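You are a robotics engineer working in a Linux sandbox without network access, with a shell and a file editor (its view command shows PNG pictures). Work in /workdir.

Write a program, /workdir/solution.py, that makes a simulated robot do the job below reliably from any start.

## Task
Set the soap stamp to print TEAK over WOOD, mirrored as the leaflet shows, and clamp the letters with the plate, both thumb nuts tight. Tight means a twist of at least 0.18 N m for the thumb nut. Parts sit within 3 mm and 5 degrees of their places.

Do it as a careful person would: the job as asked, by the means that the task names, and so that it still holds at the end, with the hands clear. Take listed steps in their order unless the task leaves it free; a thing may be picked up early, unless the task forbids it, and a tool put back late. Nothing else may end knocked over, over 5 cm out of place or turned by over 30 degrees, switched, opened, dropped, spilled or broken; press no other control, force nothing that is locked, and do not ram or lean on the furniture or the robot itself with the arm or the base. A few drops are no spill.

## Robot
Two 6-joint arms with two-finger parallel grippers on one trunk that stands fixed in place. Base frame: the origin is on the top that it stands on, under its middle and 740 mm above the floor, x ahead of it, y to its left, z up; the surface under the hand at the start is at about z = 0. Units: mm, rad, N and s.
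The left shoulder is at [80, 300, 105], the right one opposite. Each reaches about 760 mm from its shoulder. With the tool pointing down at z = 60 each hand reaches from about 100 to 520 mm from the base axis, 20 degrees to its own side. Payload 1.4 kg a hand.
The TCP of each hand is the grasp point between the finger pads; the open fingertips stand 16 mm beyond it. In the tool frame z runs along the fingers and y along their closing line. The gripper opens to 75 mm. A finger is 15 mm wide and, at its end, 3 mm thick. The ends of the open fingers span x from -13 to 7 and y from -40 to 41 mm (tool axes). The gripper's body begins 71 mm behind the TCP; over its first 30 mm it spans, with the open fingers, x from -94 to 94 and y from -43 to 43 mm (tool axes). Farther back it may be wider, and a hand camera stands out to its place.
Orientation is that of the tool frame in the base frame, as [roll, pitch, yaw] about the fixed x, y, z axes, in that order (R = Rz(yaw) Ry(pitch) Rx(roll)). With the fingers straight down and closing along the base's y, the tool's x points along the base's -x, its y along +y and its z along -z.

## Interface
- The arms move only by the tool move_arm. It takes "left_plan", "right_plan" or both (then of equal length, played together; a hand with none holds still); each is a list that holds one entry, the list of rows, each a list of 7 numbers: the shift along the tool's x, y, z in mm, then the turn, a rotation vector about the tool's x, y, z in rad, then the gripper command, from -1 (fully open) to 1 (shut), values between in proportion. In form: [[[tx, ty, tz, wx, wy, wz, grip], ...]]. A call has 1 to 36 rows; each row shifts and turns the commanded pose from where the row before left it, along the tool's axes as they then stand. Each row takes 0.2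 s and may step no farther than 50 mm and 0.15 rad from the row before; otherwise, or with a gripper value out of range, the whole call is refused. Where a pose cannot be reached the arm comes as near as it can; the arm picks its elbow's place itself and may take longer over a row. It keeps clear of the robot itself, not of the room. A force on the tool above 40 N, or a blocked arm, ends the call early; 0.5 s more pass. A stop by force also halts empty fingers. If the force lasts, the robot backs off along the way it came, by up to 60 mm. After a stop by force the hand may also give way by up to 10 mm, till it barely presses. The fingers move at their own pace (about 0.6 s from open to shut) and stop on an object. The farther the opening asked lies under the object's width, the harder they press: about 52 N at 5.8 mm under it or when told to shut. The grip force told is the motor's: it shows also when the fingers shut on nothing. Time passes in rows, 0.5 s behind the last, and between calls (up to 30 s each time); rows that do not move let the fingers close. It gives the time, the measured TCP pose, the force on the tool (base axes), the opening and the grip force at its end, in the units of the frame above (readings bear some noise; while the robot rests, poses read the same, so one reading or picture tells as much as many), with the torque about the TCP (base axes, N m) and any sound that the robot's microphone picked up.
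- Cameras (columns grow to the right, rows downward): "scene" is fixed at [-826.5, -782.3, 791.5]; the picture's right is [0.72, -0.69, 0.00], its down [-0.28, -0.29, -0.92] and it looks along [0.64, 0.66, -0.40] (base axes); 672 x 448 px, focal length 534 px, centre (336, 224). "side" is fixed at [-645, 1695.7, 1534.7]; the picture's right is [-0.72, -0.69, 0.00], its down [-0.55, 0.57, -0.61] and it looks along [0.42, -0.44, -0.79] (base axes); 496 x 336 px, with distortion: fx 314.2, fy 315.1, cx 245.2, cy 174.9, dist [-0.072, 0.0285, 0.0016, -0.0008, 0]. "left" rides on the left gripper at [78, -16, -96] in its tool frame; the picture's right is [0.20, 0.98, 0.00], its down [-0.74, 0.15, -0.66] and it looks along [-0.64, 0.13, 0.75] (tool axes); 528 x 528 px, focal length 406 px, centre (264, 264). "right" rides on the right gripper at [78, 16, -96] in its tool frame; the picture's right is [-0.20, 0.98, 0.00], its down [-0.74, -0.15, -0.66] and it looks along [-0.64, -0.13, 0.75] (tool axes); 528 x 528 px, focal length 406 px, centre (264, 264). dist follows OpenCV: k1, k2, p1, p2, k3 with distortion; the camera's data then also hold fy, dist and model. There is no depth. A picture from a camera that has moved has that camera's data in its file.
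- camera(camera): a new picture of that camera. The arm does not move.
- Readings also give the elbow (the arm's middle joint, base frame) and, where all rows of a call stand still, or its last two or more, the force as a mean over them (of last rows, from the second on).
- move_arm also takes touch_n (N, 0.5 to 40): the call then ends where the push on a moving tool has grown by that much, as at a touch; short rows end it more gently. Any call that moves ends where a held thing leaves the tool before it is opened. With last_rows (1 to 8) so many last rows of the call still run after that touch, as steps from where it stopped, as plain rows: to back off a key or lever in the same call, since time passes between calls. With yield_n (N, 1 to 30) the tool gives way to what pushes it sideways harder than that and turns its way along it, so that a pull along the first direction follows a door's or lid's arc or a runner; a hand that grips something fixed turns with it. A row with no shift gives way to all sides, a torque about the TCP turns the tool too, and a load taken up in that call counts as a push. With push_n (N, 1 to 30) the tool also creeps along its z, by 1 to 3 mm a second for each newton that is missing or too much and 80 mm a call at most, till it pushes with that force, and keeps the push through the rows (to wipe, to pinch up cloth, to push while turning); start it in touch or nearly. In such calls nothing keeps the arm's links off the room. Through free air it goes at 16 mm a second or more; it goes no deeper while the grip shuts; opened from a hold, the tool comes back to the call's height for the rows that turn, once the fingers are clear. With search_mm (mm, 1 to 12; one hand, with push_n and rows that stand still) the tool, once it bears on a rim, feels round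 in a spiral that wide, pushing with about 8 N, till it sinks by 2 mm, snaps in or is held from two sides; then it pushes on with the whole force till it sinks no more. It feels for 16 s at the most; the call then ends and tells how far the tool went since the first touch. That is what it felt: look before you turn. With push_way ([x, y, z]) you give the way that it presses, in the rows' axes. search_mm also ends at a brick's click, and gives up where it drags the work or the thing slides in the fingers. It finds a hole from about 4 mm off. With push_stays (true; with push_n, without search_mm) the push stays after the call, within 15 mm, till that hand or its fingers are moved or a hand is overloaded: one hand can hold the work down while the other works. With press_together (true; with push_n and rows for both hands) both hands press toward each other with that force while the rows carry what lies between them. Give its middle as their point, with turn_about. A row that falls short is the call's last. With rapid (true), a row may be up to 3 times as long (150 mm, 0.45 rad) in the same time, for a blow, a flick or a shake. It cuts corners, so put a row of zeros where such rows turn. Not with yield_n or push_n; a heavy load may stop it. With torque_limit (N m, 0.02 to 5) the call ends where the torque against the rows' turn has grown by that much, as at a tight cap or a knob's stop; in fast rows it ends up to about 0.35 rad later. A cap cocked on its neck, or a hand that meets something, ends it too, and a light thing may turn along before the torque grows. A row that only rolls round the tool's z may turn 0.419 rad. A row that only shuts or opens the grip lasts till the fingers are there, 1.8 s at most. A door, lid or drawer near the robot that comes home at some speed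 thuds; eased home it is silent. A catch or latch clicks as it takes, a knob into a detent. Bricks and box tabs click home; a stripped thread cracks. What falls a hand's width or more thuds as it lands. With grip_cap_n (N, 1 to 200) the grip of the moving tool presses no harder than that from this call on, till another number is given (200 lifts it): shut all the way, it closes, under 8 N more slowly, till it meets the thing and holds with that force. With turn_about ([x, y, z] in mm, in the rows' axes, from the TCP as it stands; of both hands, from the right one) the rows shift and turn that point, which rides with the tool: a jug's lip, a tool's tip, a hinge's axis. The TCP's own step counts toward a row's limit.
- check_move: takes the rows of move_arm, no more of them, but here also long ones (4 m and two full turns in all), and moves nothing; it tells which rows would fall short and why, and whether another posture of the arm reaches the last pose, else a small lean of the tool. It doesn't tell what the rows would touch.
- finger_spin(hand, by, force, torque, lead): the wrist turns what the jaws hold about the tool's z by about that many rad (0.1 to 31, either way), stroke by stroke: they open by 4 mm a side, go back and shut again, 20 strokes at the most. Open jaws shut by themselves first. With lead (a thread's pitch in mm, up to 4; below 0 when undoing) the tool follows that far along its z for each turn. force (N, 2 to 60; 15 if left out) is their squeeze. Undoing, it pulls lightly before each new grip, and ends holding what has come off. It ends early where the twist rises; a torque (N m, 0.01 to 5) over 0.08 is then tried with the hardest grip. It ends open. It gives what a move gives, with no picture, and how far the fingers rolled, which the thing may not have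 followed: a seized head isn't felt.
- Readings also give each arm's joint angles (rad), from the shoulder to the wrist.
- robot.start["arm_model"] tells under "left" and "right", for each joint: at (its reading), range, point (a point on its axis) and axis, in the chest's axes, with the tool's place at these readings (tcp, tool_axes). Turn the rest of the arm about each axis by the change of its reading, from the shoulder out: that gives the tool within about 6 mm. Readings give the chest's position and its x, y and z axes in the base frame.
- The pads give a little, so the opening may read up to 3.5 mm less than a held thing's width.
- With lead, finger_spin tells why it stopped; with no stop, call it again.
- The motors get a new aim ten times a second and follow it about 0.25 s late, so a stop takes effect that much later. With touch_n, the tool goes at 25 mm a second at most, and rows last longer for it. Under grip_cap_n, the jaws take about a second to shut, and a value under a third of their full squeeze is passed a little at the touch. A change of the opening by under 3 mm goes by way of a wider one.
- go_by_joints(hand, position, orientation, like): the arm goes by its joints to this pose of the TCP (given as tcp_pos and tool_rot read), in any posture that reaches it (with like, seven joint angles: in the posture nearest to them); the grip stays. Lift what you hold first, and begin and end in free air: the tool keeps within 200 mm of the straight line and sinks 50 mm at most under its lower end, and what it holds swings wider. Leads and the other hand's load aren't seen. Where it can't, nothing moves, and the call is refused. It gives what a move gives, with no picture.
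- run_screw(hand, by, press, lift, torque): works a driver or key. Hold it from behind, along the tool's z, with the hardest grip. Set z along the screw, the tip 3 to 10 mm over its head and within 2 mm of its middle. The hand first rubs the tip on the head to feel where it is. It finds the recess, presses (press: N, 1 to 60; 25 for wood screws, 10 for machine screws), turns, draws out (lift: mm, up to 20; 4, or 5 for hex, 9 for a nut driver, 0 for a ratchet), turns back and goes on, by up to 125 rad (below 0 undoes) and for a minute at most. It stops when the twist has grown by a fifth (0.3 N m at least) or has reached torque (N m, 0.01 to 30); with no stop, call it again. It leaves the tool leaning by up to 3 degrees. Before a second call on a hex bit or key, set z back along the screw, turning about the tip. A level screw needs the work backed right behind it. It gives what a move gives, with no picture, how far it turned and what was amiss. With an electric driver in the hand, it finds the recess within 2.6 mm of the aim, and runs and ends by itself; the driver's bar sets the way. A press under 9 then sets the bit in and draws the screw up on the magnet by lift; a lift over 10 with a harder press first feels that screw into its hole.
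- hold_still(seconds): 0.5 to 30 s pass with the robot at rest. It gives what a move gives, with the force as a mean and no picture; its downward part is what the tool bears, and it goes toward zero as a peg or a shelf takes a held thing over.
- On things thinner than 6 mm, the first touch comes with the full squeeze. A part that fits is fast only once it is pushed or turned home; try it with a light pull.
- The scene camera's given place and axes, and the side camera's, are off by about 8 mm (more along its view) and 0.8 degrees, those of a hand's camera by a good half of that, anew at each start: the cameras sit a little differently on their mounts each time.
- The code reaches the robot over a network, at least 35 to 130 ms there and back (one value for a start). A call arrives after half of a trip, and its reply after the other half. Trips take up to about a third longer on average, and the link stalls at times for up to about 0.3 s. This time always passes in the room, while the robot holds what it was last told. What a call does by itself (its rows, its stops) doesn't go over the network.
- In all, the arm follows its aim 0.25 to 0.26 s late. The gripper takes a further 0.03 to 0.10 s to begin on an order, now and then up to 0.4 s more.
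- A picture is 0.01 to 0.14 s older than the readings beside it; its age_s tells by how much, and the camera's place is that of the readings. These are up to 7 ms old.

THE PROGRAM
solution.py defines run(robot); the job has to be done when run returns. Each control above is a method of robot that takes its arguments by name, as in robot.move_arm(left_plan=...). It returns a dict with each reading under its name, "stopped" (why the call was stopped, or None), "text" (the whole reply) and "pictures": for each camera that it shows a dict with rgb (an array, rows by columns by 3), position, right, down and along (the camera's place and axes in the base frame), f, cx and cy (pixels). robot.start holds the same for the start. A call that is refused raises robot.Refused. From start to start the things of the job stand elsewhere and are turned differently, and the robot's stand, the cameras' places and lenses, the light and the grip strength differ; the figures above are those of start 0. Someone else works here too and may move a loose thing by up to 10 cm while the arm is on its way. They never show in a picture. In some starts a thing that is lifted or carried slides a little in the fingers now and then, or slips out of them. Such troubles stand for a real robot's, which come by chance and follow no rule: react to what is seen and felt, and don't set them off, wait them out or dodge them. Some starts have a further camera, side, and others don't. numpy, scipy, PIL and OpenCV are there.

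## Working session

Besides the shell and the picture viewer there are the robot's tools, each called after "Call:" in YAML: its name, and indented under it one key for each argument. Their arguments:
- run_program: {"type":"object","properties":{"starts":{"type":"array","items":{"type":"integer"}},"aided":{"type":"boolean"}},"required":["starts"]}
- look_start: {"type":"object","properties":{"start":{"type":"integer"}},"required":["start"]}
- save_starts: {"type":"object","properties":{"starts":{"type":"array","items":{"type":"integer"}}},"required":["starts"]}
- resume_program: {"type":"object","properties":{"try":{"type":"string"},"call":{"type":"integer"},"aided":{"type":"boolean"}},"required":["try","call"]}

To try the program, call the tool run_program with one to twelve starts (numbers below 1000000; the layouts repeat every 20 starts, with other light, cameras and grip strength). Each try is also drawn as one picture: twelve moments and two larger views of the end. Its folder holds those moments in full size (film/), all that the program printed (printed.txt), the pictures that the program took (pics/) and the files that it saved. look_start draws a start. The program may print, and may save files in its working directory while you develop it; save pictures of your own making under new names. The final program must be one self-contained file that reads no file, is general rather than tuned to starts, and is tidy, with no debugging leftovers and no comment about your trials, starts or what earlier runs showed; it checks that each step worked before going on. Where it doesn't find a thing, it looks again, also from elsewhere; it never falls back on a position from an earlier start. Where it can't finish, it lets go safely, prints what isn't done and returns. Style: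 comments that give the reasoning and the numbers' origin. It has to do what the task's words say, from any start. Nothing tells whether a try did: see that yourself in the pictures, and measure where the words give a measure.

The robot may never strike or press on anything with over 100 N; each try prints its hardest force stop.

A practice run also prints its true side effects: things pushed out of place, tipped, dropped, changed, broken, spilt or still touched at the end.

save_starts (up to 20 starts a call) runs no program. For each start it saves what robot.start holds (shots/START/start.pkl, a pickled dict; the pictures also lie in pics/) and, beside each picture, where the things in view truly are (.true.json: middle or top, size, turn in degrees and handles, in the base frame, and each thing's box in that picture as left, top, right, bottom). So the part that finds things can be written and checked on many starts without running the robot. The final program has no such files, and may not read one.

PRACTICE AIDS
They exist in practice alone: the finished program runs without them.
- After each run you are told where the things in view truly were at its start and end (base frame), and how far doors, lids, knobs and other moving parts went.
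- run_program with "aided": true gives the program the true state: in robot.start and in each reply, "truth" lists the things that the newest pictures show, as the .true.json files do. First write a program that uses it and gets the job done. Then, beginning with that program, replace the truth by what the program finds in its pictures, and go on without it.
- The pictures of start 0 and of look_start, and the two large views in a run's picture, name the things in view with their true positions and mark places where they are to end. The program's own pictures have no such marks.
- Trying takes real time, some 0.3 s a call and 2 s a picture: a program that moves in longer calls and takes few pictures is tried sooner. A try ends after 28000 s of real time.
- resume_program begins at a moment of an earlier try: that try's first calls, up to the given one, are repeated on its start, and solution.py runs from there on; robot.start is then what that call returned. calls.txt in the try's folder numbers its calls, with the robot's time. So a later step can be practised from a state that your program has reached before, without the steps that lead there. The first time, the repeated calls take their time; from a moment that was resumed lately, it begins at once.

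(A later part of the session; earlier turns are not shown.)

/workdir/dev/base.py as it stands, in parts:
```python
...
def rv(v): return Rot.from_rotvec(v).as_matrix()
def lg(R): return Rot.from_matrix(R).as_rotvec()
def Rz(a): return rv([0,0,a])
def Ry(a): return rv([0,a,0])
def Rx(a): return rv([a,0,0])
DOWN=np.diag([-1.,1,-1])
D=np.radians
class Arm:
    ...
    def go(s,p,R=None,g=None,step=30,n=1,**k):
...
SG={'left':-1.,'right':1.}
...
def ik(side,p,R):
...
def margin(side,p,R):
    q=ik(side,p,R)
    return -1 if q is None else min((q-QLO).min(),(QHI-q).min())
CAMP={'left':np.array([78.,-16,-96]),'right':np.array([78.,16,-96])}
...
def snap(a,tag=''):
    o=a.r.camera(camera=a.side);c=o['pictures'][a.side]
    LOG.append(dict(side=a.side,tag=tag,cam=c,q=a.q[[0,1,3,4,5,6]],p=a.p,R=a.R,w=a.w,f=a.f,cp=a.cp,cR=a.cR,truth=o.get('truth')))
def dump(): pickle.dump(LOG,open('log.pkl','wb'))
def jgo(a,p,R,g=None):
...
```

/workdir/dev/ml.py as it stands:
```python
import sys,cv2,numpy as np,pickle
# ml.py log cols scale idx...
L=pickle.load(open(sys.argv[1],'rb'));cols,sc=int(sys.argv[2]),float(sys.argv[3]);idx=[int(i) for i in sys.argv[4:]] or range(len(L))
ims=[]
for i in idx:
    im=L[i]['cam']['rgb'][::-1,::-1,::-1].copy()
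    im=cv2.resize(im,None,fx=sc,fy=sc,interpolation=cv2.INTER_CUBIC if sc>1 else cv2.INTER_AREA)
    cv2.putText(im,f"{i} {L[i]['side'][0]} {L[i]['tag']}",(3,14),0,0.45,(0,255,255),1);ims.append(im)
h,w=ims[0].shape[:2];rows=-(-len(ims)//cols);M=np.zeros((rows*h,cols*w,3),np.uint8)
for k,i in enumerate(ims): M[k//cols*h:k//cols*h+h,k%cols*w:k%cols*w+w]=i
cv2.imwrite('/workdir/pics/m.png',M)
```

View /workdir/pics/m.png

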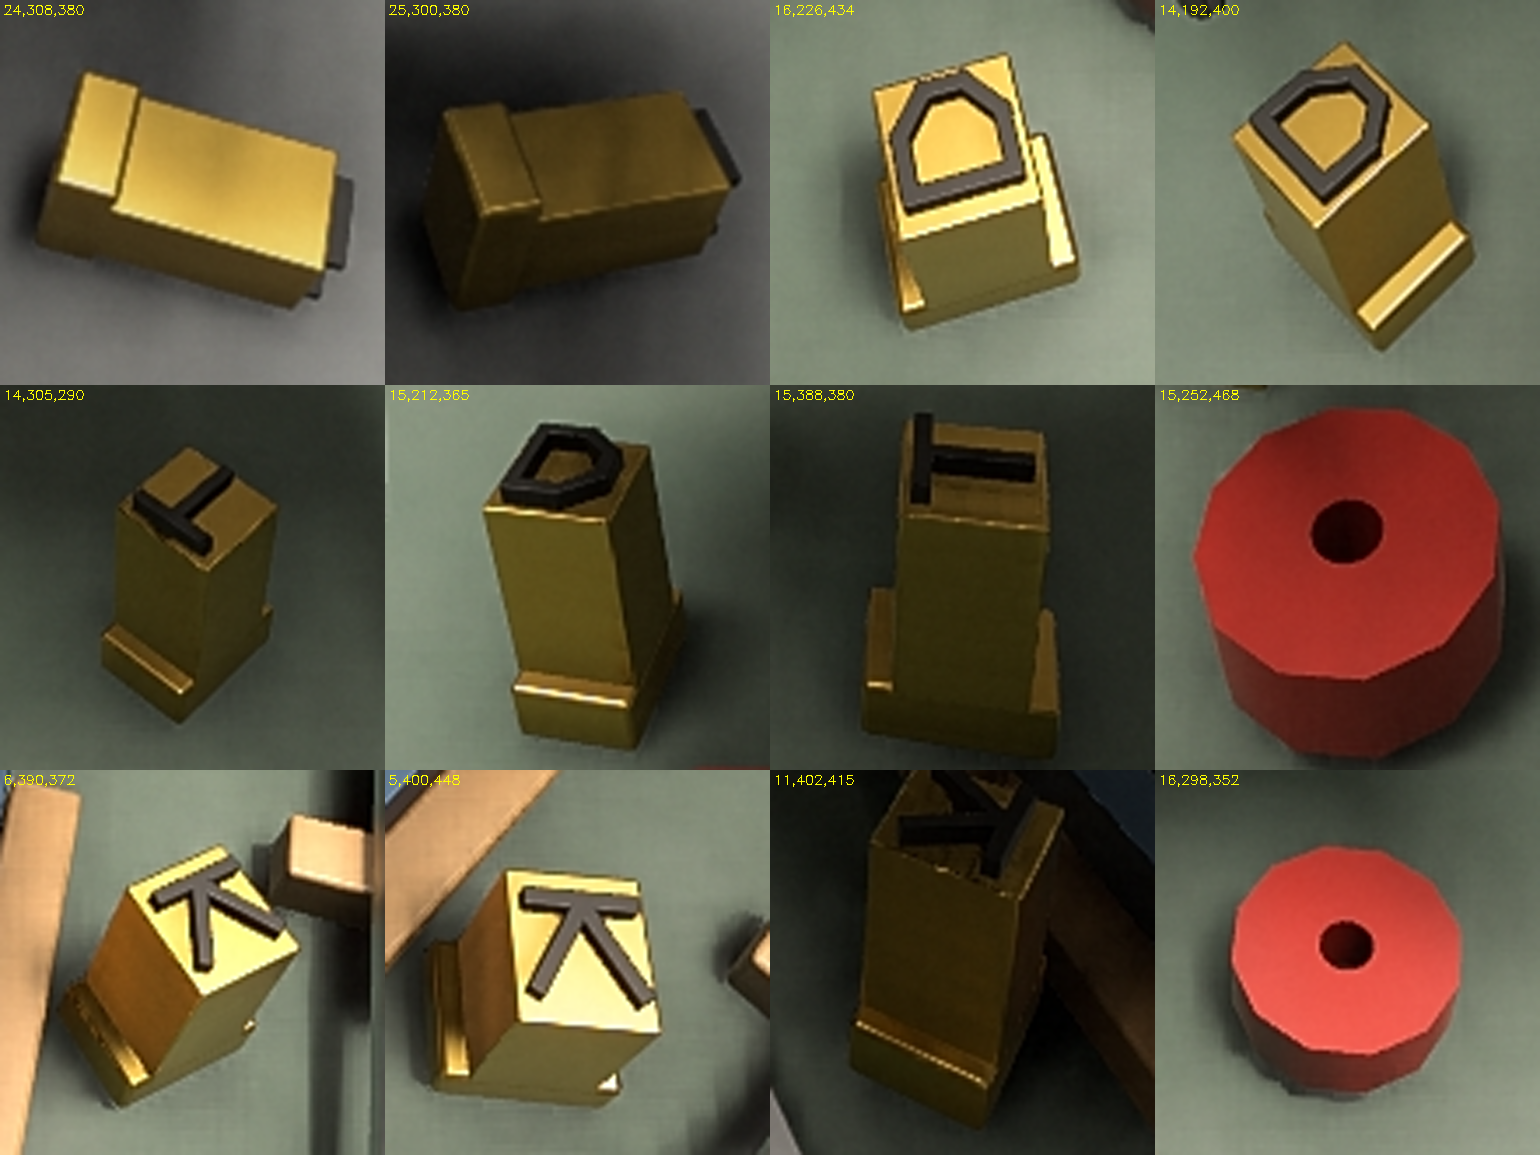

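```bash
cd /workdir; cat > dev/t.py <<'E'
exec(open('dev/base.py').read())
L=pickle.load(open('runs/005_start0/log.pkl','rb'))
def cam(l):
    c=l['cam'];return np.array(c['position']),np.array([c['right'],c['down'],c['along']]).T
def rect(l,c,z,sx=120,sy=60,k=3.2):
    p,R=cam(l)
    Y,X=np.meshgrid(np.arange(sx*k,-sx*k,-1)/k+c[1],np.arange(sy*k,-sy*k,-1)/k+c[0])
    P=(np.stack([X,Y,0*X+z],-1)-p)@R
    im=cv2.remap(l['cam']['rgb'][:,:,::-1],(P[...,0]/P[...,2]*406.5+263.5).astype('f4'),(P[...,1]/P[...,2]*406.5+263.5).astype('f4'),cv2.INTER_CUBIC)
    h,w=im.shape[:2]
    a,b=(92,36) if c[0]>300 else (90,29)
    cv2.rectangle(im,(int(w/2-a*k),int(h/2-b*k)),(int(w/2+a*k),int(h/2+b*k)),(0,255,255),1)
    return im
ims=[rect(L[i],(397,-30),23) for i in (2,6,21,23)]+[rect(L[i],(282,-30),24) for i in (7,10)]
cv2.imwrite('pics/m.png',np.vstack([np.hstack(ims[i:i+2]) for i in (0,2,4)]))
print(L[2]['truth'])
E
python3 dev/t.py | cut -c1-600
```

```text
[{'name': 'letter t block', 'centre': [346.0, -278.0, 26.0], 'size': [15.0, 20.0, 34.0], 'yaw': 33.0, 'tilt': 0, 'foot_top_z': [9.0, 44.0]}, {'name': 'letter e block', 'centre': [165.0, 0.0, 9.0], 'size': [15.0, 20.0, 34.0], 'yaw': -94.0, 'tilt': 97, 'foot_top_z': [-3.0, 21.0]}, {'name': 'letter a block', 'centre': [421.0, -383.0, 26.0], 'size': [15.0, 20.0, 34.0], 'yaw': -78.0, 'tilt': 0, 'foot_top_z': [9.0, 44.0]}, {'name': 'letter k block', 'centre': [336.0, -57.0, 26.0], 'size': [15.0, 20.0, 34.0], 'yaw': -48.0, 'tilt': 0, 'foot_top_z': [9.0, 44.0]}, {'name': 'letter w block', 'centre': [2
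```

View /workdir/pics/m.png

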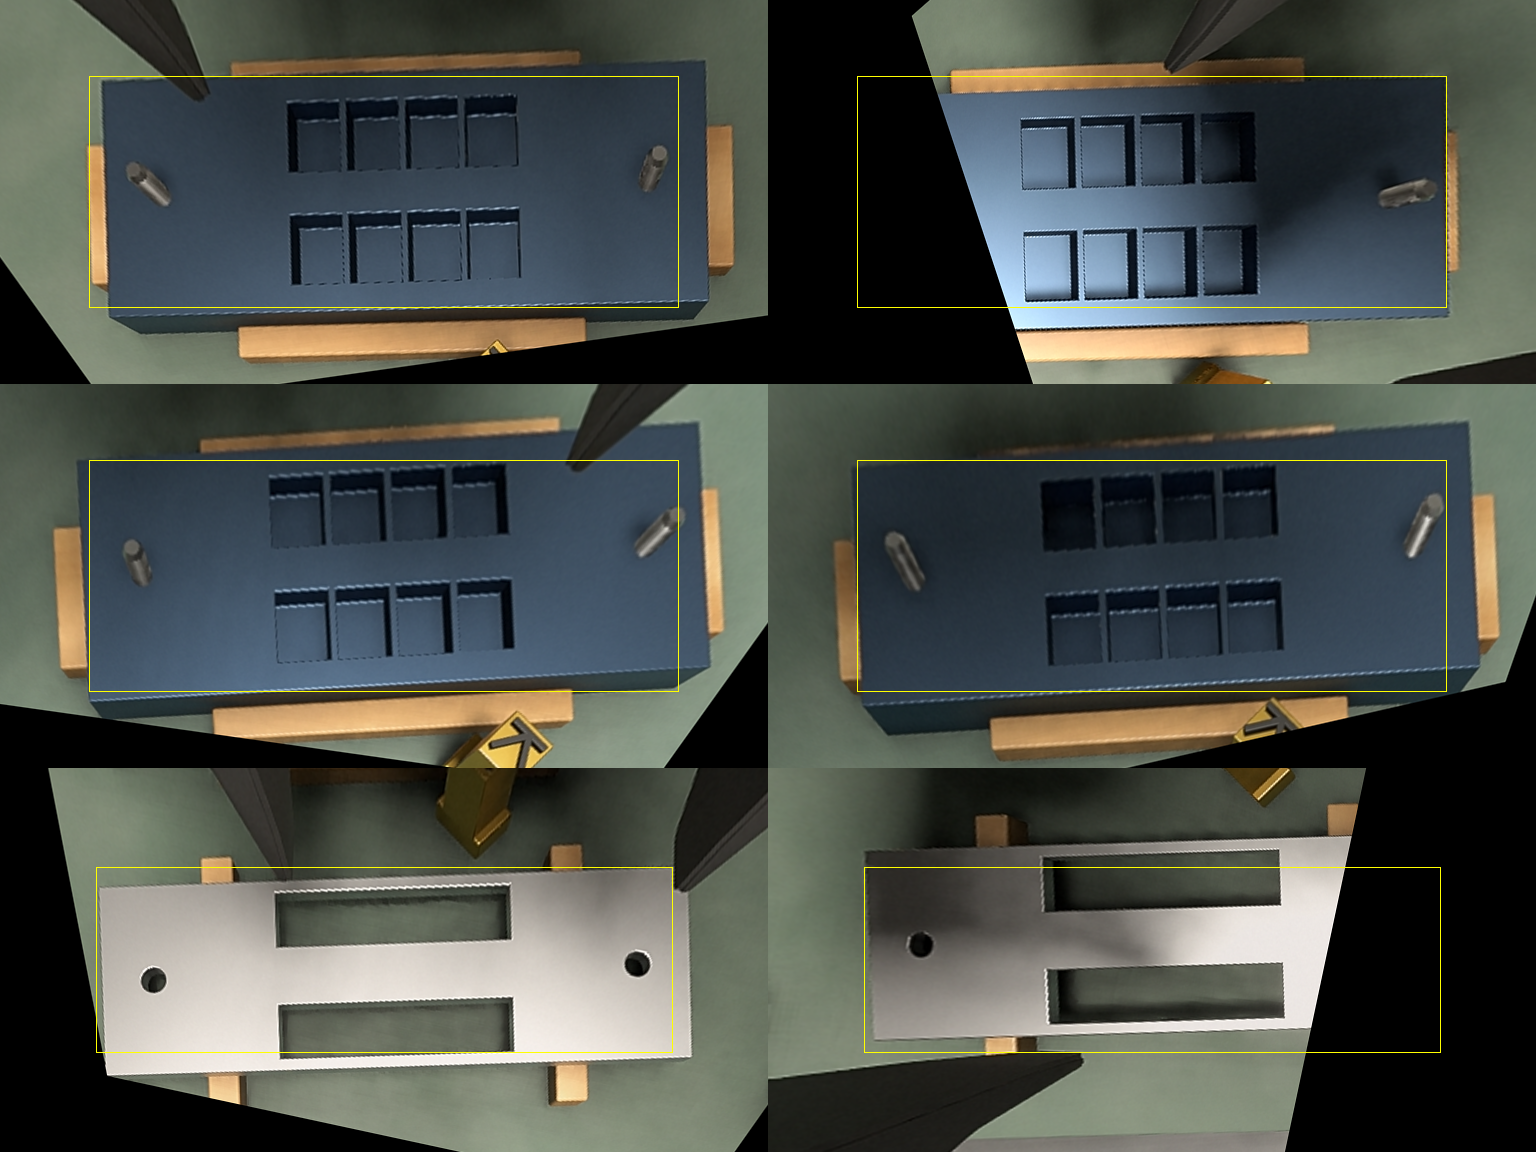

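```bash
cd /workdir; cat > dev/fit0.py <<'E'
exec(open('dev/base.py').read())
from scipy.optimize import least_squares
from scipy.ndimage import map_coordinates
F=406.5;C=263.5
def cam(l):
    c=l['cam'];R=np.array([c['right'],c['down'],c['along']]).T;u,_,v=np.linalg.svd(R);return np.array(c['position']),u@v
def seg(a,b,n):
    a,b=np.array(a,float),np.array(b,float);t=(np.arange(n)+.5)/n*0.84+0.08
    return np.c_[a+t[:,None]*(b-a),np.tile((b-a)/np.linalg.norm(b-a),(n,1))]
def rectg(cx,cy,hx,hy,z,nx,ny):
    c=[(cx-hx,cy-hy,z),(cx+hx,cy-hy,z),(cx+hx,cy+hy,z),(cx-hx,cy+hy,z)]
    return np.vstack([seg(c[i],c[(i+1)%4],(nx,ny)[i%2]) for i in range(4)])
def circ(cx,cy,r,z,n):
    a=np.arange(n)*2*np.pi/n;return np.c_[cx+r*np.cos(a),cy+r*np.sin(a),z+0*a,-np.sin(a),np.cos(a),0*a]
def proj(P,p,R):
    Q=(P-p)@R;return Q[:,:2]/Q[:,2:]*F+C
def prep(rgb):
    im=np.log(cv2.GaussianBlur(rgb.astype('f4'),(0,0),0.7)+12);return im
def search(im,E,p,R,r):
    u=proj(E[:,:3],p,R);t=proj(E[:,:3]+E[:,3:]*.1,p,R)-u;t/=np.linalg.norm(t,axis=1)[:,None];n=np.c_[-t[:,1],t[:,0]]
    s=np.arange(-r-1,r+1.01,0.5);G=0
    for o in(-1.5,0,1.5):
        X=(u[:,None]+s[None,:,None]*n[:,None]+o*t[:,None]).astype('f4')
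        G=G+cv2.remap(im,X[...,0],X[...,1],cv2.INTER_LINEAR,borderMode=cv2.BORDER_REPLICATE)/3
    g=np.linalg.norm(G[:,2:]-G[:,:-2],axis=2);s=s[1:-1]
    pk=(g[:,1:-1]>=g[:,2:])&(g[:,1:-1]>g[:,:-2]);sc=np.minimum(g[:,1:-1],0.3)*pk*np.exp(-.5*(s[1:-1]/(r*.7))**2)
    k=sc.argmax(1)+1;i=np.arange(len(k));a,b,c=g[i,k-1],g[i,k],g[i,k+1]
    d=s[k]+0.5*0.5*(a-c)/np.minimum(a-2*b+c,-1e-6)
    ok=(sc.max(1)>0)&(b>0.05)&(u>4).all(1)&(u<524).all(1)
    return u+n*d[:,None],n,ok
def holder(g):
    E=[rectg(0,0,36,92,0,16,40)]
    for r in(-1,1):
        for k in(-1.5,-.5,.5,1.5): E.append(rectg(r*g[0],k*g[1],g[2]/2,g[3]/2,0,5,4))
    return np.vstack(E)
def plate(g):
    E=[rectg(0,0,29,90,0,12,40)]
    for r in(-1,1): E+=[rectg(r*g[0],0,g[1]/2,g[2]/2,0,4,16),circ(0,r*g[3],g[4]/2,0,16)]
    return np.vstack(E)
def move(p,R,x): return rv(x[3:])@p+x[:3],rv(x[3:])@R
def coarse(im,E,p,R):
    gx=np.stack([cv2.Sobel(cv2.GaussianBlur(im,(0,0),1.5),cv2.CV_32F,*d) for d in((1,0),(0,1))],-1);best=(0,)
    for a in np.radians(np.arange(-5,5.1,1)):
      for x in np.arange(-14,14.1,1.):
        for y in np.arange(-14,14.1,1.):
            pp,RR=move(p,R,np.array([x,y,0,0,0,a]));u=proj(E[:,:3],pp,RR);t=proj(E[:,:3]+E[:,3:]*.1,pp,RR)-u;t/=np.linalg.norm(t,axis=1)[:,None]
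            ui=np.clip(np.round(u).astype(int),0,527);g=gx[ui[:,1],ui[:,0]]
            s=np.minimum(np.linalg.norm(g[...,0]*-t[:,1:]+g[...,1]*t[:,:1],axis=1),0.8).sum()
            if s>best[0]: best=(s,pp,RR)
    return best[1:]
def fit(im,E,p,R,rs=(6,5,4,3,2,2)):
    for r in rs:
        m,n,ok=search(im,E,p,R,r)
        f=lambda x:((proj(E[ok,:3],*move(p,R,x))-m[ok])*n[ok]).sum(1)
        s=least_squares(f,np.zeros(6),loss='cauchy',f_scale=r/5,x_scale=[1,1,1,.01,.01,.01]);p,R=move(p,R,s.x)
    return p,R,(np.abs(s.fun)<0.7).sum(),np.median(np.abs(s.fun))
def draw(l,E,p,R,k=2):
    im=cv2.resize(l['cam']['rgb'][:,:,::-1],None,fx=k,fy=k,interpolation=cv2.INTER_CUBIC)
    for u in proj(E[:,:3],p,R): cv2.circle(im,tuple(np.round(((u+.5)*k-.5)*16).astype(int)),14,(0,0,255),-1,cv2.LINE_AA,4)
    return im[::-1,::-1]
E
cat > dev/t.py <<'E'
exec(open('dev/fit0.py').read())
L=pickle.load(open('runs/005_start0/log.pkl','rb'))
out={}
for mod,g,idx,c in((holder,[17.5,18,21.4,16.4],[2,3,4,5,6,21,22,23],[397,-30,25]),(plate,[17.5,17,72,75,8],[7,8,9,10,11,12],[282,-30,24])):
    g=np.array(g,float);S={}
    for i in idx:
        p,R=cam(L[i]);im=prep(L[i]['cam']['rgb']);p=p-c
        p,R=coarse(im,mod(g)[::2],p,R);p,R,n,e=fit(im,mod(g),p,R);S[i]=[im,p,R];print(i,n,e)
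    for it in range(3):
        M={i:search(S[i][0],mod(g),*S[i][1:],2) for i in idx}
        def f(x):
            E=mod(x[:len(g)]);return np.concatenate([((proj(E[M[i][2],:3],*move(*S[i][1:],x[len(g)+6*k:][:6]))-M[i][0][M[i][2]])*M[i][1][M[i][2]]).sum(1) for k,i in enumerate(idx)])
        s=least_squares(f,np.r_[g,np.zeros(6*len(idx))],loss='cauchy',f_scale=.4,x_scale='jac');g=s.x[:len(g)]
        for k,i in enumerate(idx): S[i][1:]=move(*S[i][1:],s.x[len(g)+6*k:][:6])
        print(g,np.median(np.abs(s.fun)))
    for i in idx:
        p,R=cam(L[i]);pt,Rt=S[i][1]+c,S[i][2];out[i]=(pt,Rt);print(i,L[i]['q'],'dp',pt-p,'dR',np.degrees(lg(Rt@R.T)))
    cv2.imwrite(f'pics/f{idx[0]}.png',draw(L[idx[0]],mod(g),*S[idx[0]][1:])[550:])
pickle.dump(out,open('dev/poses5.pkl','wb'))
cv2.imwrite('pics/m.png',np.vstack([cv2.imread('pics/f2.png'),cv2.imread('pics/f7.png')]))
E
time python3 dev/t.py
```

```text
2 159 0.4324623175667228
3 206 0.21368062754126266
4 193 0.4085033651131307
5 142 0.17559279750753434
6 186 0.2710060454490788
21 169 0.2678860756694013
22 156 0.2972677848072145
23 155 0.4758346660942408
[17.13 17.95 20.96 16.16] 0.2096435009458052
[17.01 17.95 20.85 16.12] 0.20845398459652376
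[17.   17.94 20.85 16.1 ] 0.20474382481090617
2 [0.65 0.56 1.07 1.34 1.62 0.3 ] dp [ 5.19 14.8   1.66] dR [-0.93  1.4  -1.87]
3 [ 0.61  0.25  1.41  1.14  1.51 -0.16] dp [0.85 8.42 0.99] dR [ 0.87  1.32 -0.92]
4 [0.75 0.32 1.37 1.18 1.81 0.72] dp [8.22 3.07 1.43] dR [ 0.99  1.41 -1.12]
5 [0.57 0.67 1.05 1.43 1.58 1.1 ] dp [16.83 -0.69  2.84] dR [ 0.21  3.28 -1.76]
6 [0.58 0.56 1.22 1.37 1.57 1.63] dp [10.54 -8.16 -1.8 ] dR [ 0.92  1.05 -1.67]
21 [0.75 0.78 0.71 1.49 1.64 0.39] dp [10.    4.45  1.34] dR [ 0.15  2.5  -3.2 ]
22 [ 0.73  0.4   1.21  1.19  1.56 -0.05] dp [12.13  2.97  0.24] dR [-0.07  1.72 -3.43]
23 [0.85 0.53 1.07 1.31 1.83 0.82] dp [ 2.22  9.35 -2.62] dR [ 0.49  0.26 -3.3 ]
7 166 0.13030741831771064
8 127 0.295531805293481
9 144 0.15343143588445624
10 144 0.26679185483845047
11 140 0.3120352163313068
12 169 0.22559750632041004
[17.16 16.64 71.82 74.38  7.37] 0.17708548072128788
[17.13 16.61 71.83 74.24  7.31] 0.16817985888254974
[17.13 16.61 71.83 74.25  7.3 ] 0.1645331936027596
7 [0.76 0.37 1.49 1.29 1.57 0.77] dp [ 5.94  3.27 -2.86] dR [ 0.64  0.26 -1.64]
8 [0.66 0.64 1.24 1.46 1.41 0.64] dp [ 3.22  3.53 -4.49] dR [ 0.84 -0.99 -1.64]
9 [0.83 0.46 1.36 1.33 1.57 0.05] dp [-1.44  7.09 -4.66] dR [ 0.56  0.15 -1.7 ]
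10 [ 0.92  0.48  1.36  1.3   1.57 -0.64] dp [-6.14  5.22 -4.12] dR [ 0.15  1.09 -1.63]
11 [ 0.78  0.18  1.77  0.95  1.33 -0.76] dp [-7.11  5.24 -0.44] dR [ 0.34  1.24 -0.98]
12 [0.99 0.06 1.92 0.91 1.93 0.94] dp [ 4.86  2.61 -0.51] dR [ 0.74  0.68 -1.13]
real	0m12.686s
user	0m15.778s
sys	0m0.228s
```

View /workdir/pics/m.png

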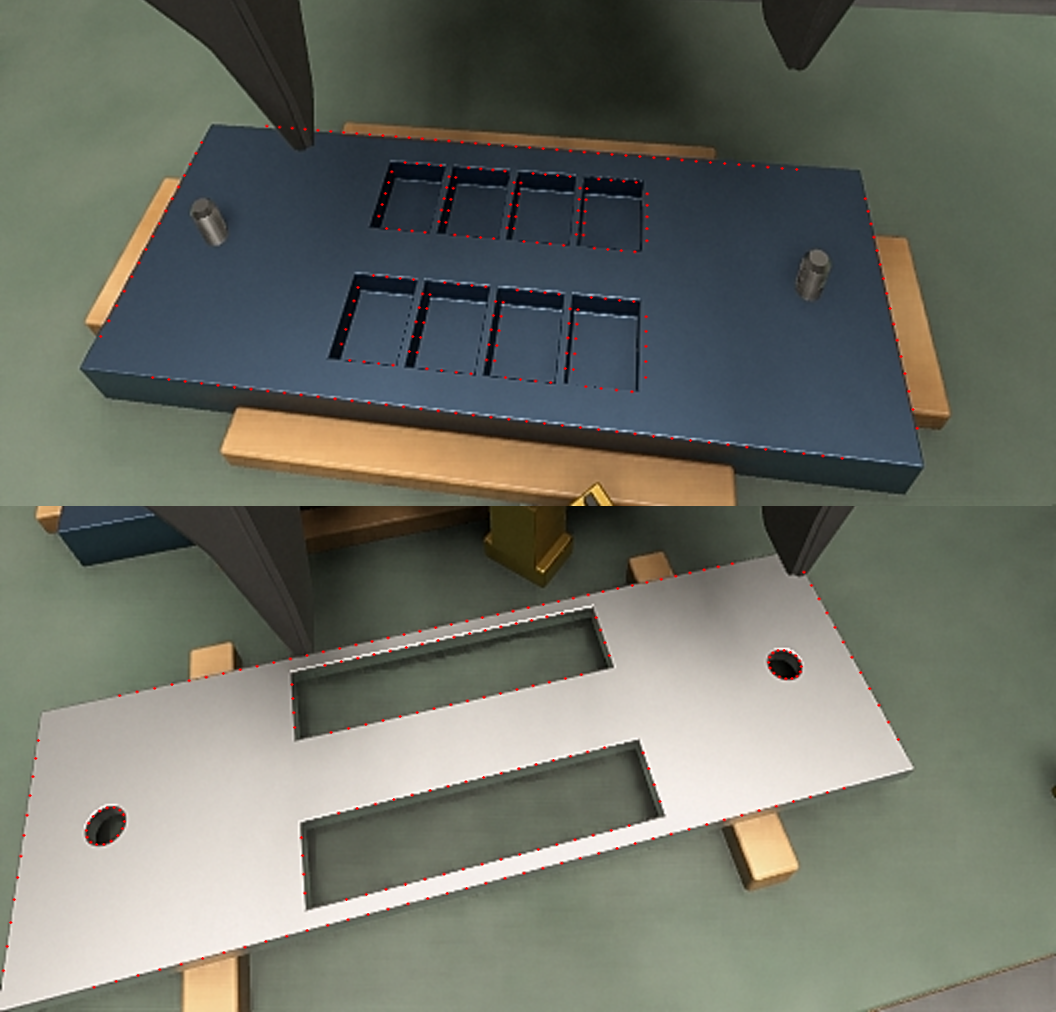

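```bash
cd /workdir; python3 - <<'E'
import pickle,cv2,numpy as np
ims=[]
for s in range(20):
    d=pickle.load(open(f'shots/{s}/start.pkl','rb'))
    for k in('left','right'):
        im=d['pictures'][k]['rgb'][::-1,::-1,::-1][160:]
        im=cv2.resize(im,None,fx=.55,fy=.55,interpolation=cv2.INTER_AREA);cv2.putText(im,f'{s}{k[0]}',(3,14),0,.5,(0,255,255),1)
        if (s+(k=='left'))%2==0 or s<4: ims.append(im)
cv2.imwrite('pics/m.png',np.vstack([np.hstack(ims[i:i+6]) for i in range(0,24,6)]))
E
```

```text
(no output)
```

View /workdir/pics/m.png

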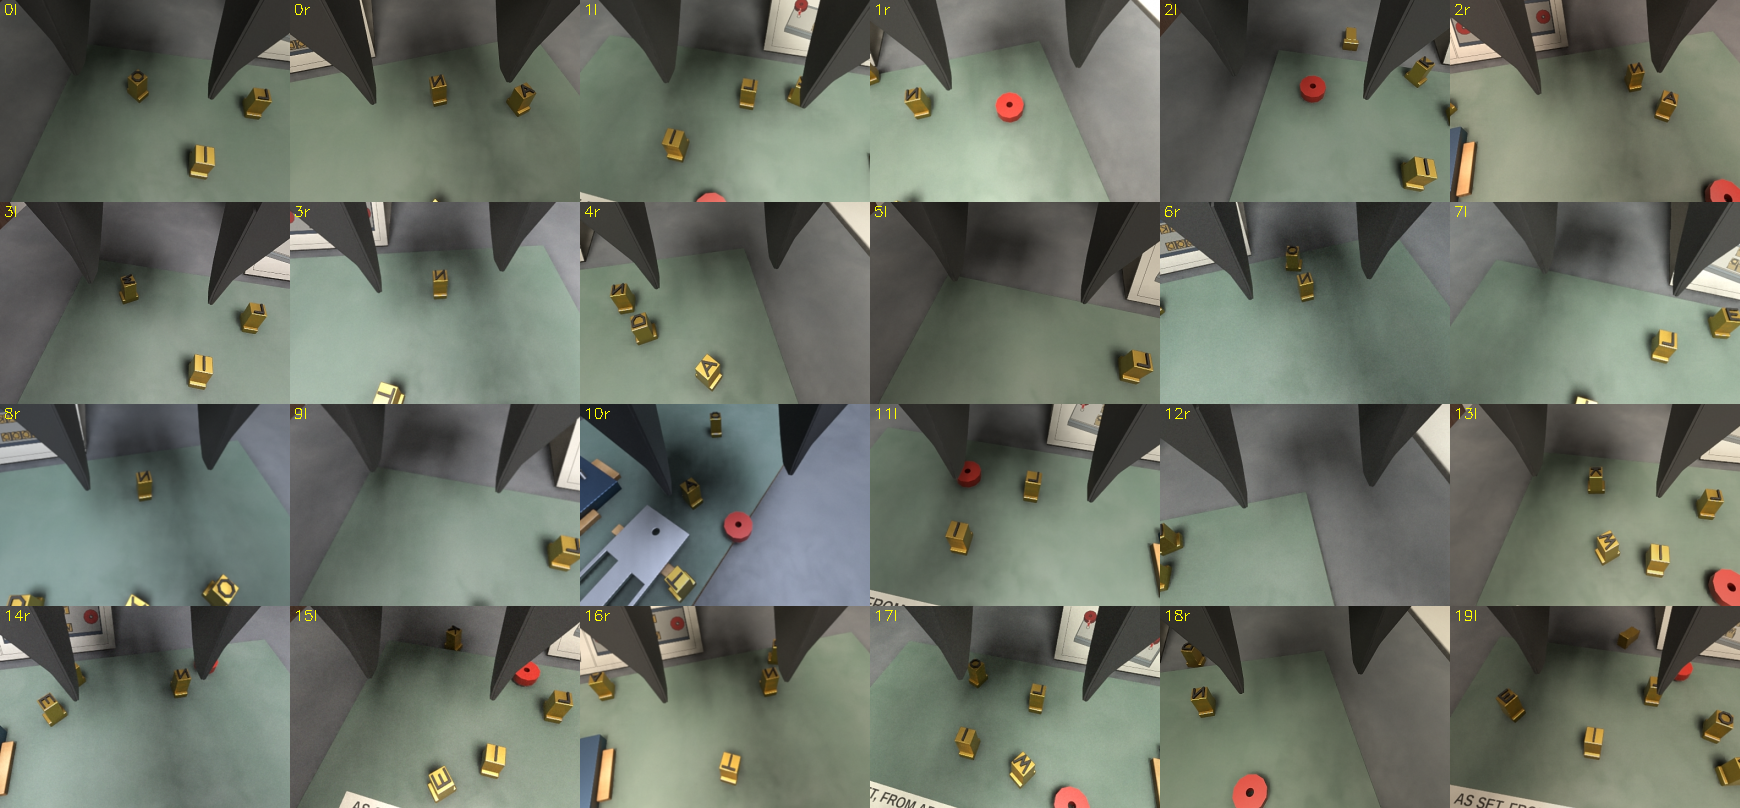

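```bash
cd /workdir; cat > dev/e3.py <<'E'
import sys,io
def run(robot):
    real=sys.stdout;sys.stdout=open('out.txt','w');t0=time.time()
    R=Arm(robot,'right');L=Arm(robot,'left')
    T={t['name']:t for t in robot.start['truth']};H=np.array(T['type holder']['centre']);hy=T['type holder']['yaw']+90
    rng=np.random.default_rng(int(robot.start['left_tcp_pos'][2]*10))
    for a in(R,L):
        s=SG[a.side];B=np.array([60,-300*s,0])
        def ring(az,r,z,tilt,g=1):
            Y=Rz(D(az*s));return jgo(a,B+Y@[r,0,z],Y@Ry(D(-tilt))@DOWN,g)
        snap(a,'open')
        for az in(-25,0,25,50,75): ring(az,240,160,0);snap(a,'s1')
        for az in(75,30,-15): ring(az,120,140,0);snap(a,'s0')
        for az in(-20,5,30): ring(az,310,195,15);snap(a,'s2')
        c=[]
        while len(c)<13:
            yaw=rng.uniform(-120,120)+40*s;Rr=Rz(D(yaw))@Ry(D(-rng.uniform(-25,30)))@Rx(D(rng.uniform(-20,20)))@DOWN
            ang=rng.uniform(18,30);p=H-Rr@(CAMP[a.side]+rng.uniform(170,260)*np.array([-np.sin(D(ang)),0,np.cos(D(ang))]))
            if p[2]>90 and margin(a.side,p,Rr)>0.05 and np.linalg.norm(p[:2]-H[:2])<90 and (p[:2]-H[:2])@Rz(D(hy))[:2,0]<30: c.append((ik(a.side,p,Rr)[5],p,Rr))
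            if rng.random()<2e-5: break
        c.sort(key=lambda v:v[0])
        for _,p,Rr in c: jgo(a,p,Rr,-1);snap(a,'holder')
        if c:
            _,p,Rr=c[len(c)//2]
            for d in([15,15,15],[-15,-15,-10]):
                jgo(a,p+d,Rr);jgo(a,p,Rr);snap(a,'rep')
            if a is R:
              for k in(1,2,3,4,3,2,1): a.go(p+[0,.5*k,0],n=3);snap(a,'step')
        ring(0,240,160,0)
    dump();sys.stdout=real;print(time.time()-t0)
E
cat dev/base.py dev/e3.py > solution.py
```

```text
(no output)
```

Call:
run_program:
  starts: [0,3,10,8]
  aided: true

```text
start 0: the program ran to its end; ended at 161 s after 126 calls; force stops 0; side effects: none; picture: runs/006_start0/film.png
truly, at the start (base frame, mm): letter t block middle [346.0, -278.0, 26.0], turned 33.0 degrees; letter e block middle [165.0, 0.0, 9.0], turned -94.0 degrees; letter a block middle [421.0, -383.0, 26.0], turned -78.0 degrees; letter k block middle [336.0, -57.0, 26.0], turned -48.0 degrees; letter w block middle [264.0, 120.0, 26.0], turned 81.0 degrees; letter o block middle [235.0, -161.0, 26.0], turned 84.0 degrees; letter o block middle [452.0, 311.0, 26.0], turned 144.0 degrees; keeper plate middle [282.0, -30.0, 22.0], turned -90.0 degrees; thumb nut middle [345.0, 149.0, 17.0], turned -12.0 degrees; thumb nut middle [291.0, -264.0, 17.0], turned -5.0 degrees; letter n block middle [452.0, -305.0, 26.0], turned -90.0 degrees; letter i block middle [387.0, 245.0, 26.0], turned 90.0 degrees; letter l block middle [452.0, 190.0, 26.0], turned -90.0 degrees; type holder middle [397.0, -30.0, 24.0], turned -90.0 degrees; stamp board middle [367.0, -30.0, 10.0], turned -90.0 degrees; leaflet middle [632.0, -30.0, 133.0], turned -90.0 degrees
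truly, at the end (base frame, mm): letter t block middle [346.0, -278.0, 26.0], turned 33.0 degrees; letter e block middle [165.0, 0.0, 9.0], turned -94.0 degrees; letter a block middle [421.0, -383.0, 26.0], turned -78.0 degrees; letter k block middle [336.0, -57.0, 26.0], turned -48.0 degrees; letter w block middle [264.0, 120.0, 26.0], turned 81.0 degrees; letter o block middle [235.0, -161.0, 26.0], turned 84.0 degrees; letter o block middle [452.0, 311.0, 26.0], turned 144.0 degrees; letter d block middle [307.0, -222.0, 26.0], turned 122.0 degrees; keeper plate middle [282.0, -30.0, 22.0], turned -90.0 degrees; thumb nut middle [345.0, 149.0, 17.0], turned -12.0 degrees; thumb nut middle [291.0, -264.0, 17.0], turned -5.0 degrees; letter i block middle [387.0, 245.0, 26.0], turned 90.0 degrees; letter n block middle [452.0, -305.0, 26.0], turned -90.0 degrees; letter l block middle [452.0, 190.0, 26.0], turned -90.0 degrees; stamp board middle [367.0, -30.0, 10.0], turned -90.0 degrees; type holder middle [397.0, -30.0, 24.0], turned -90.0 degrees
176.15288996696472

start 3: the program ran to its end; ended at 154 s after 126 calls; force stops 0; side effects: none; picture: runs/006_start3/film.png
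truly, at the start (base frame, mm): letter t block middle [347.0, -255.0, 26.0], turned 160.0 degrees; letter e block middle [205.0, 91.0, 17.0], turned -33.0 degrees; letter a block middle [502.0, 5.0, 26.0], turned -171.0 degrees; letter k block middle [343.0, 227.0, 26.0], turned -103.0 degrees; letter w block middle [462.0, 327.0, 26.0], turned -147.0 degrees; letter o block middle [230.0, -214.0, 26.0], turned -59.0 degrees; letter o block middle [181.0, 47.0, 9.0], turned -100.0 degrees; letter d block middle [291.0, -313.0, 26.0], turned -126.0 degrees; keeper plate middle [282.0, -30.0, 22.0], turned -90.0 degrees; thumb nut middle [205.0, -155.0, 10.0], turned 39.0 degrees; thumb nut middle [149.0, -99.0, 8.0], turned -89.0 degrees; letter n block middle [452.0, -305.0, 26.0], turned -90.0 degrees; letter i block middle [387.0, 245.0, 26.0], turned 90.0 degrees; letter l block middle [452.0, 190.0, 26.0], turned -90.0 degrees; type holder middle [397.0, -30.0, 24.0], turned -90.0 degrees; stamp board middle [367.0, -30.0, 10.0], turned -90.0 degrees
truly, at the end (base frame, mm): letter t block middle [347.0, -255.0, 26.0], turned 160.0 degrees; letter e block middle [205.0, 91.0, 17.0], turned -33.0 degrees; letter a block middle [502.0, 5.0, 26.0], turned -171.0 degrees; letter k block middle [343.0, 227.0, 26.0], turned -103.0 degrees; letter w block middle [462.0, 327.0, 26.0], turned -147.0 degrees; letter o block middle [230.0, -214.0, 26.0], turned -59.0 degrees; letter o block middle [181.0, 47.0, 9.0], turned -100.0 degrees; letter d block middle [291.0, -313.0, 26.0], turned -126.0 degrees; keeper plate middle [282.0, -30.0, 22.0], turned -90.0 degrees; thumb nut middle [205.0, -155.0, 10.0], turned 39.0 degrees; thumb nut middle [149.0, -99.0,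 8.0], turned -89.0 degrees; letter i block middle [387.0, 245.0, 26.0], turned 90.0 degrees; letter n block middle [452.0, -305.0, 26.0], turned -90.0 degrees; letter l block middle [452.0, 190.0, 26.0], turned -90.0 degrees; stamp board middle [367.0, -30.0, 10.0], turned -90.0 degrees; type holder middle [397.0, -30.0, 24.0], turned -90.0 degrees
172.78234434127808

start 10: the program ran to its end; ended at 147 s after 126 calls; force stops 1, the hardest at 40 N; side effects: type leaflet is still touched; picture: runs/006_start10/film.png
truly, at the start (base frame, mm): letter t block middle [364.0, -248.0, 26.0], turned 38.0 degrees; letter a block middle [450.0, -266.0, 26.0], turned -59.0 degrees; letter k block middle [190.0, 63.0, 26.0], turned -107.0 degrees; letter w block middle [202.0, 124.0, 26.0], turned -106.0 degrees; letter o block middle [555.0, -310.0, 26.0], turned -96.0 degrees; letter o block middle [405.0, 219.0, 17.0], turned -89.0 degrees; letter d block middle [476.0, 13.0, 26.0], turned 80.0 degrees; keeper plate middle [362.0, -175.0, 22.0], turned -45.0 degrees; thumb nut middle [405.0, -308.0, 17.0], turned -33.0 degrees; stamp board middle [422.0, -115.0, 10.0], turned -45.0 degrees; letter l block middle [327.0, 100.0, 26.0], turned -45.0 degrees; type holder middle [443.0, -94.0, 24.0], turned -45.0 degrees; letter i block middle [242.0, 93.0, 26.0], turned 135.0 degrees; letter n block middle [677.0, -250.0, 26.0], turned -45.0 degrees; leaflet middle [609.0, 72.0, 133.0], turned -45.0 degrees
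truly, at the end (base frame, mm): letter t block middle [364.0, -248.0, 26.0], turned 38.0 degrees; letter e block middle [249.0, -175.0, 17.0], turned 15.0 degrees; letter a block middle [450.0, -266.0, 26.0], turned -59.0 degrees; letter k block middle [190.0, 63.0, 26.0], turned -107.0 degrees; letter w block middle [202.0, 124.0, 26.0], turned -106.0 degrees; letter o block middle [555.0, -310.0, 26.0], turned -96.0 degrees; letter o block middle [405.0, 219.0, 17.0], turned -89.0 degrees; letter d block middle [476.0, 13.0, 26.0], turned 80.0 degrees; keeper plate middle [362.0, -175.0, 22.0], turned -45.0 degrees; thumb nut middle [405.0, -308.0, 17.0], turned -33.0 degrees; leaflet middle [611.0, 100.0, 141.0], turned -49.0 degrees; letter l block middle [327.0, 100.0, 26.0], turned -45.0 degrees; letter i block middle [242.0, 93.0, 26.0], turned 135.0 degrees; stamp board middle [422.0, -115.0, 10.0], turned -45.0 degrees; type holder middle [443.0, -94.0, 24.0], turned -45.0 degrees; letter n block middle [677.0, -250.0, 26.0], turned -45.0 degrees
truly, parts that move: door lever turns from 0 (shut) to 40 (open) degrees: -0 at the start, -0 to -0 on the way, -0 at the end
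171.01000809669495

start 8: the program ran to its end; ended at 157 s after 126 calls; force stops 0; side effects: none; picture: runs/006_start8/film.png
truly, at the start (base frame, mm): letter t block middle [171.0, -108.0, 17.0], turned 163.0 degrees; letter e block middle [485.0, 149.0, 26.0], turned -131.0 degrees; letter a block middle [338.0, -277.0, 26.0], turned 50.0 degrees; letter k block middle [459.0, -34.0, 26.0], turned -125.0 degrees; letter w block middle [654.0, 206.0, 17.0], turned 108.0 degrees; letter o block middle [338.0, -345.0, 26.0], turned 124.0 degrees; letter o block middle [265.0, 100.0, 26.0], turned 167.0 degrees; letter d block middle [356.0, -195.0, 26.0], turned 81.0 degrees; keeper plate middle [282.0, -30.0, 22.0], turned -90.0 degrees; thumb nut middle [435.0, 284.0, 17.0], turned 142.0 degrees; thumb nut middle [206.0, -169.0, 11.0], turned 112.0 degrees; letter n block middle [452.0, -305.0, 26.0], turned -90.0 degrees; letter i block middle [387.0, 245.0, 26.0], turned 90.0 degrees; letter l block middle [452.0, 190.0, 26.0], turned -90.0 degrees; type holder middle [397.0, -30.0, 24.0], turned -90.0 degrees; stamp board middle [367.0, -30.0, 10.0], turned -90.0 degrees
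truly, at the end (base frame, mm): letter t block middle [171.0, -108.0, 17.0], turned 163.0 degrees; letter e block middle [485.0, 149.0, 26.0], turned -131.0 degrees; letter a block middle [338.0, -277.0, 26.0], turned 50.0 degrees; letter k block middle [459.0, -34.0, 26.0], turned -125.0 degrees; letter o block middle [338.0, -345.0, 26.0], turned 124.0 degrees; letter o block middle [265.0, 100.0, 26.0], turned 167.0 degrees; letter d block middle [356.0, -195.0, 26.0], turned 81.0 degrees; keeper plate middle [282.0, -30.0, 22.0], turned -90.0 degrees; thumb nut middle [435.0, 284.0, 17.0], turned 142.0 degrees; thumb nut middle [206.0, -169.0, 11.0], turned 112.0 degrees; letter i block middle [387.0, 245.0, 26.0], turned 90.0 degrees; letter n block middle [452.0, -305.0, 26.0], turned -90.0 degrees; letter l block middle [452.0, 190.0, 26.0], turned -90.0 degrees; stamp board middle [367.0, -30.0, 10.0], turned -90.0 degrees; type holder middle [397.0, -30.0, 24.0], turned -90.0 degrees; leaflet middle [632.0, -30.0, 133.0], turned -90.0 degrees
176.00575280189514
```

```bash
cd /workdir; python3 dev/ml.py runs/006_start3/log.pkl 6 0.5 1 2 3 4 5 6 7 8 9 10 11 12 35 36 37 38 39 40 41 42 43 44 45 46
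```

```text
(no output)
```

View /workdir/pics/m.png

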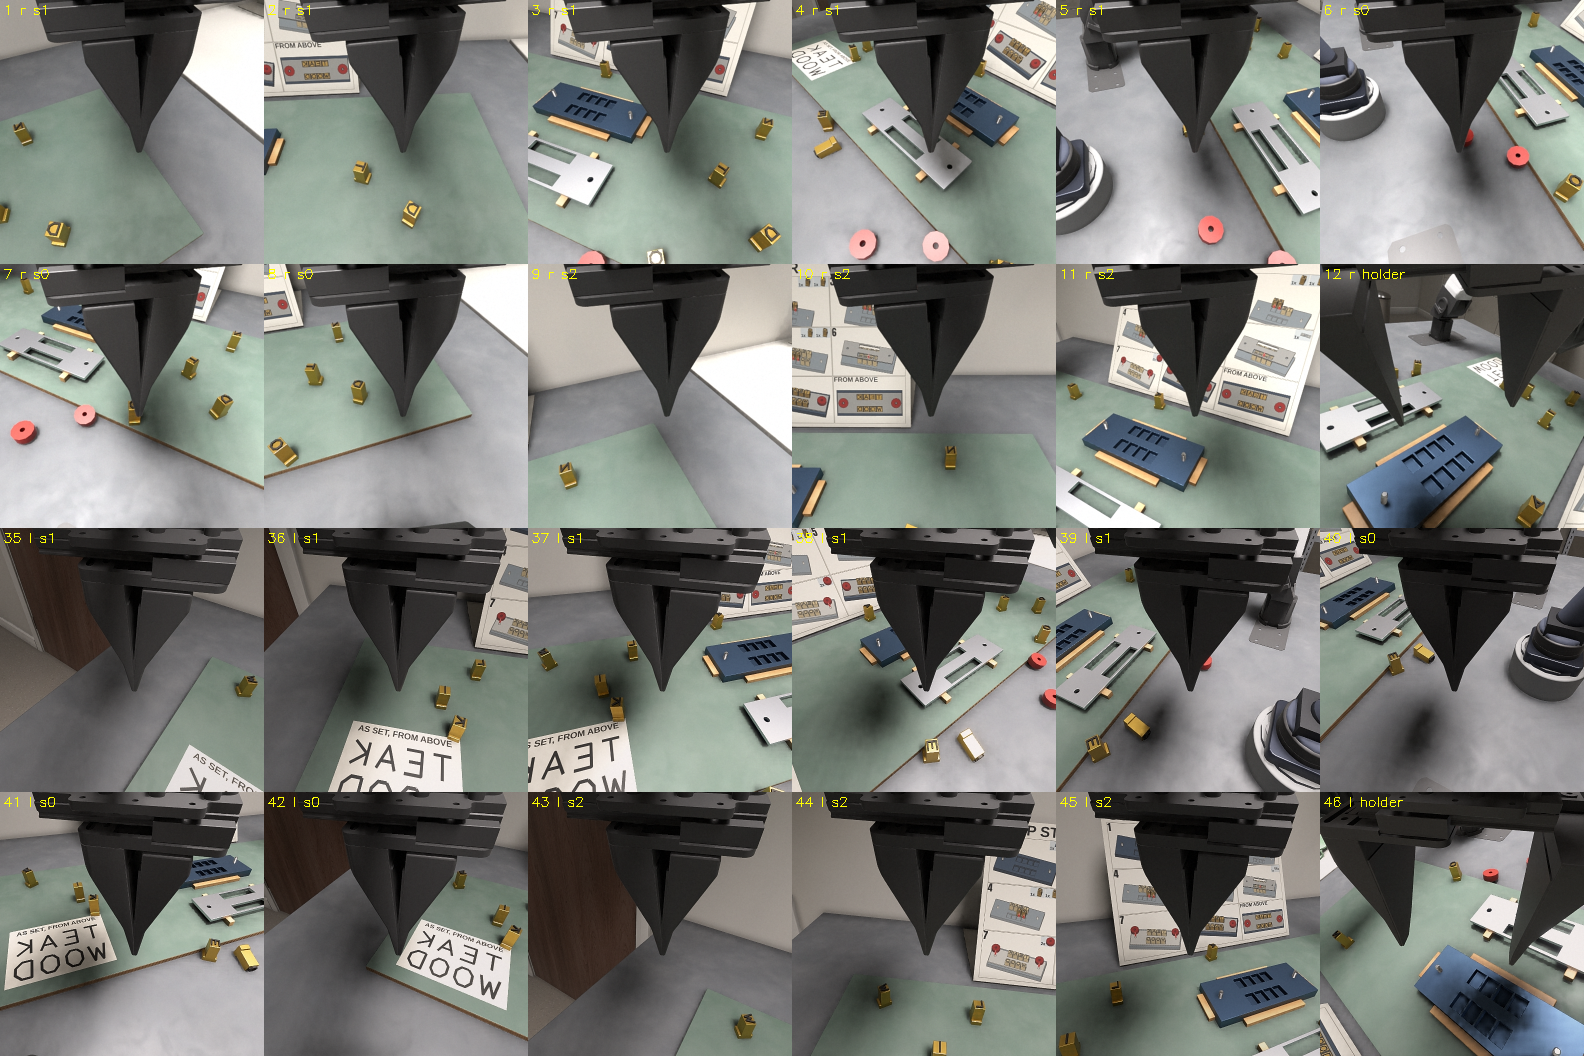

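```bash
cd /workdir; cat > dev/t.py <<'E'
exec(open('dev/fit0.py').read())
L=pickle.load(open('runs/006_start3/log.pkl','rb'))
ims=[]
for side in('right','left'):
  for w in(75,0):
    a=np.array([l['cam']['rgb'] for l in L if l['side']==side and abs(l['w']-w)<2 and l['tag'] not in('step','rep')],'f4')
    m=np.median(a,0).mean(2)[::-1,::-1][:360]
    m=np.clip((m/130)**.7*255,0,255).astype('u1')
    m=cv2.cvtColor(cv2.resize(m,None,fx=1.5,fy=1.5,interpolation=cv2.INTER_CUBIC),cv2.COLOR_GRAY2BGR)
    ims.append(m)
cv2.imwrite('pics/m.png',np.vstack([np.hstack(ims[:2]),np.hstack(ims[2:])]))
E
python3 dev/t.py
```

```text
(no output)
```

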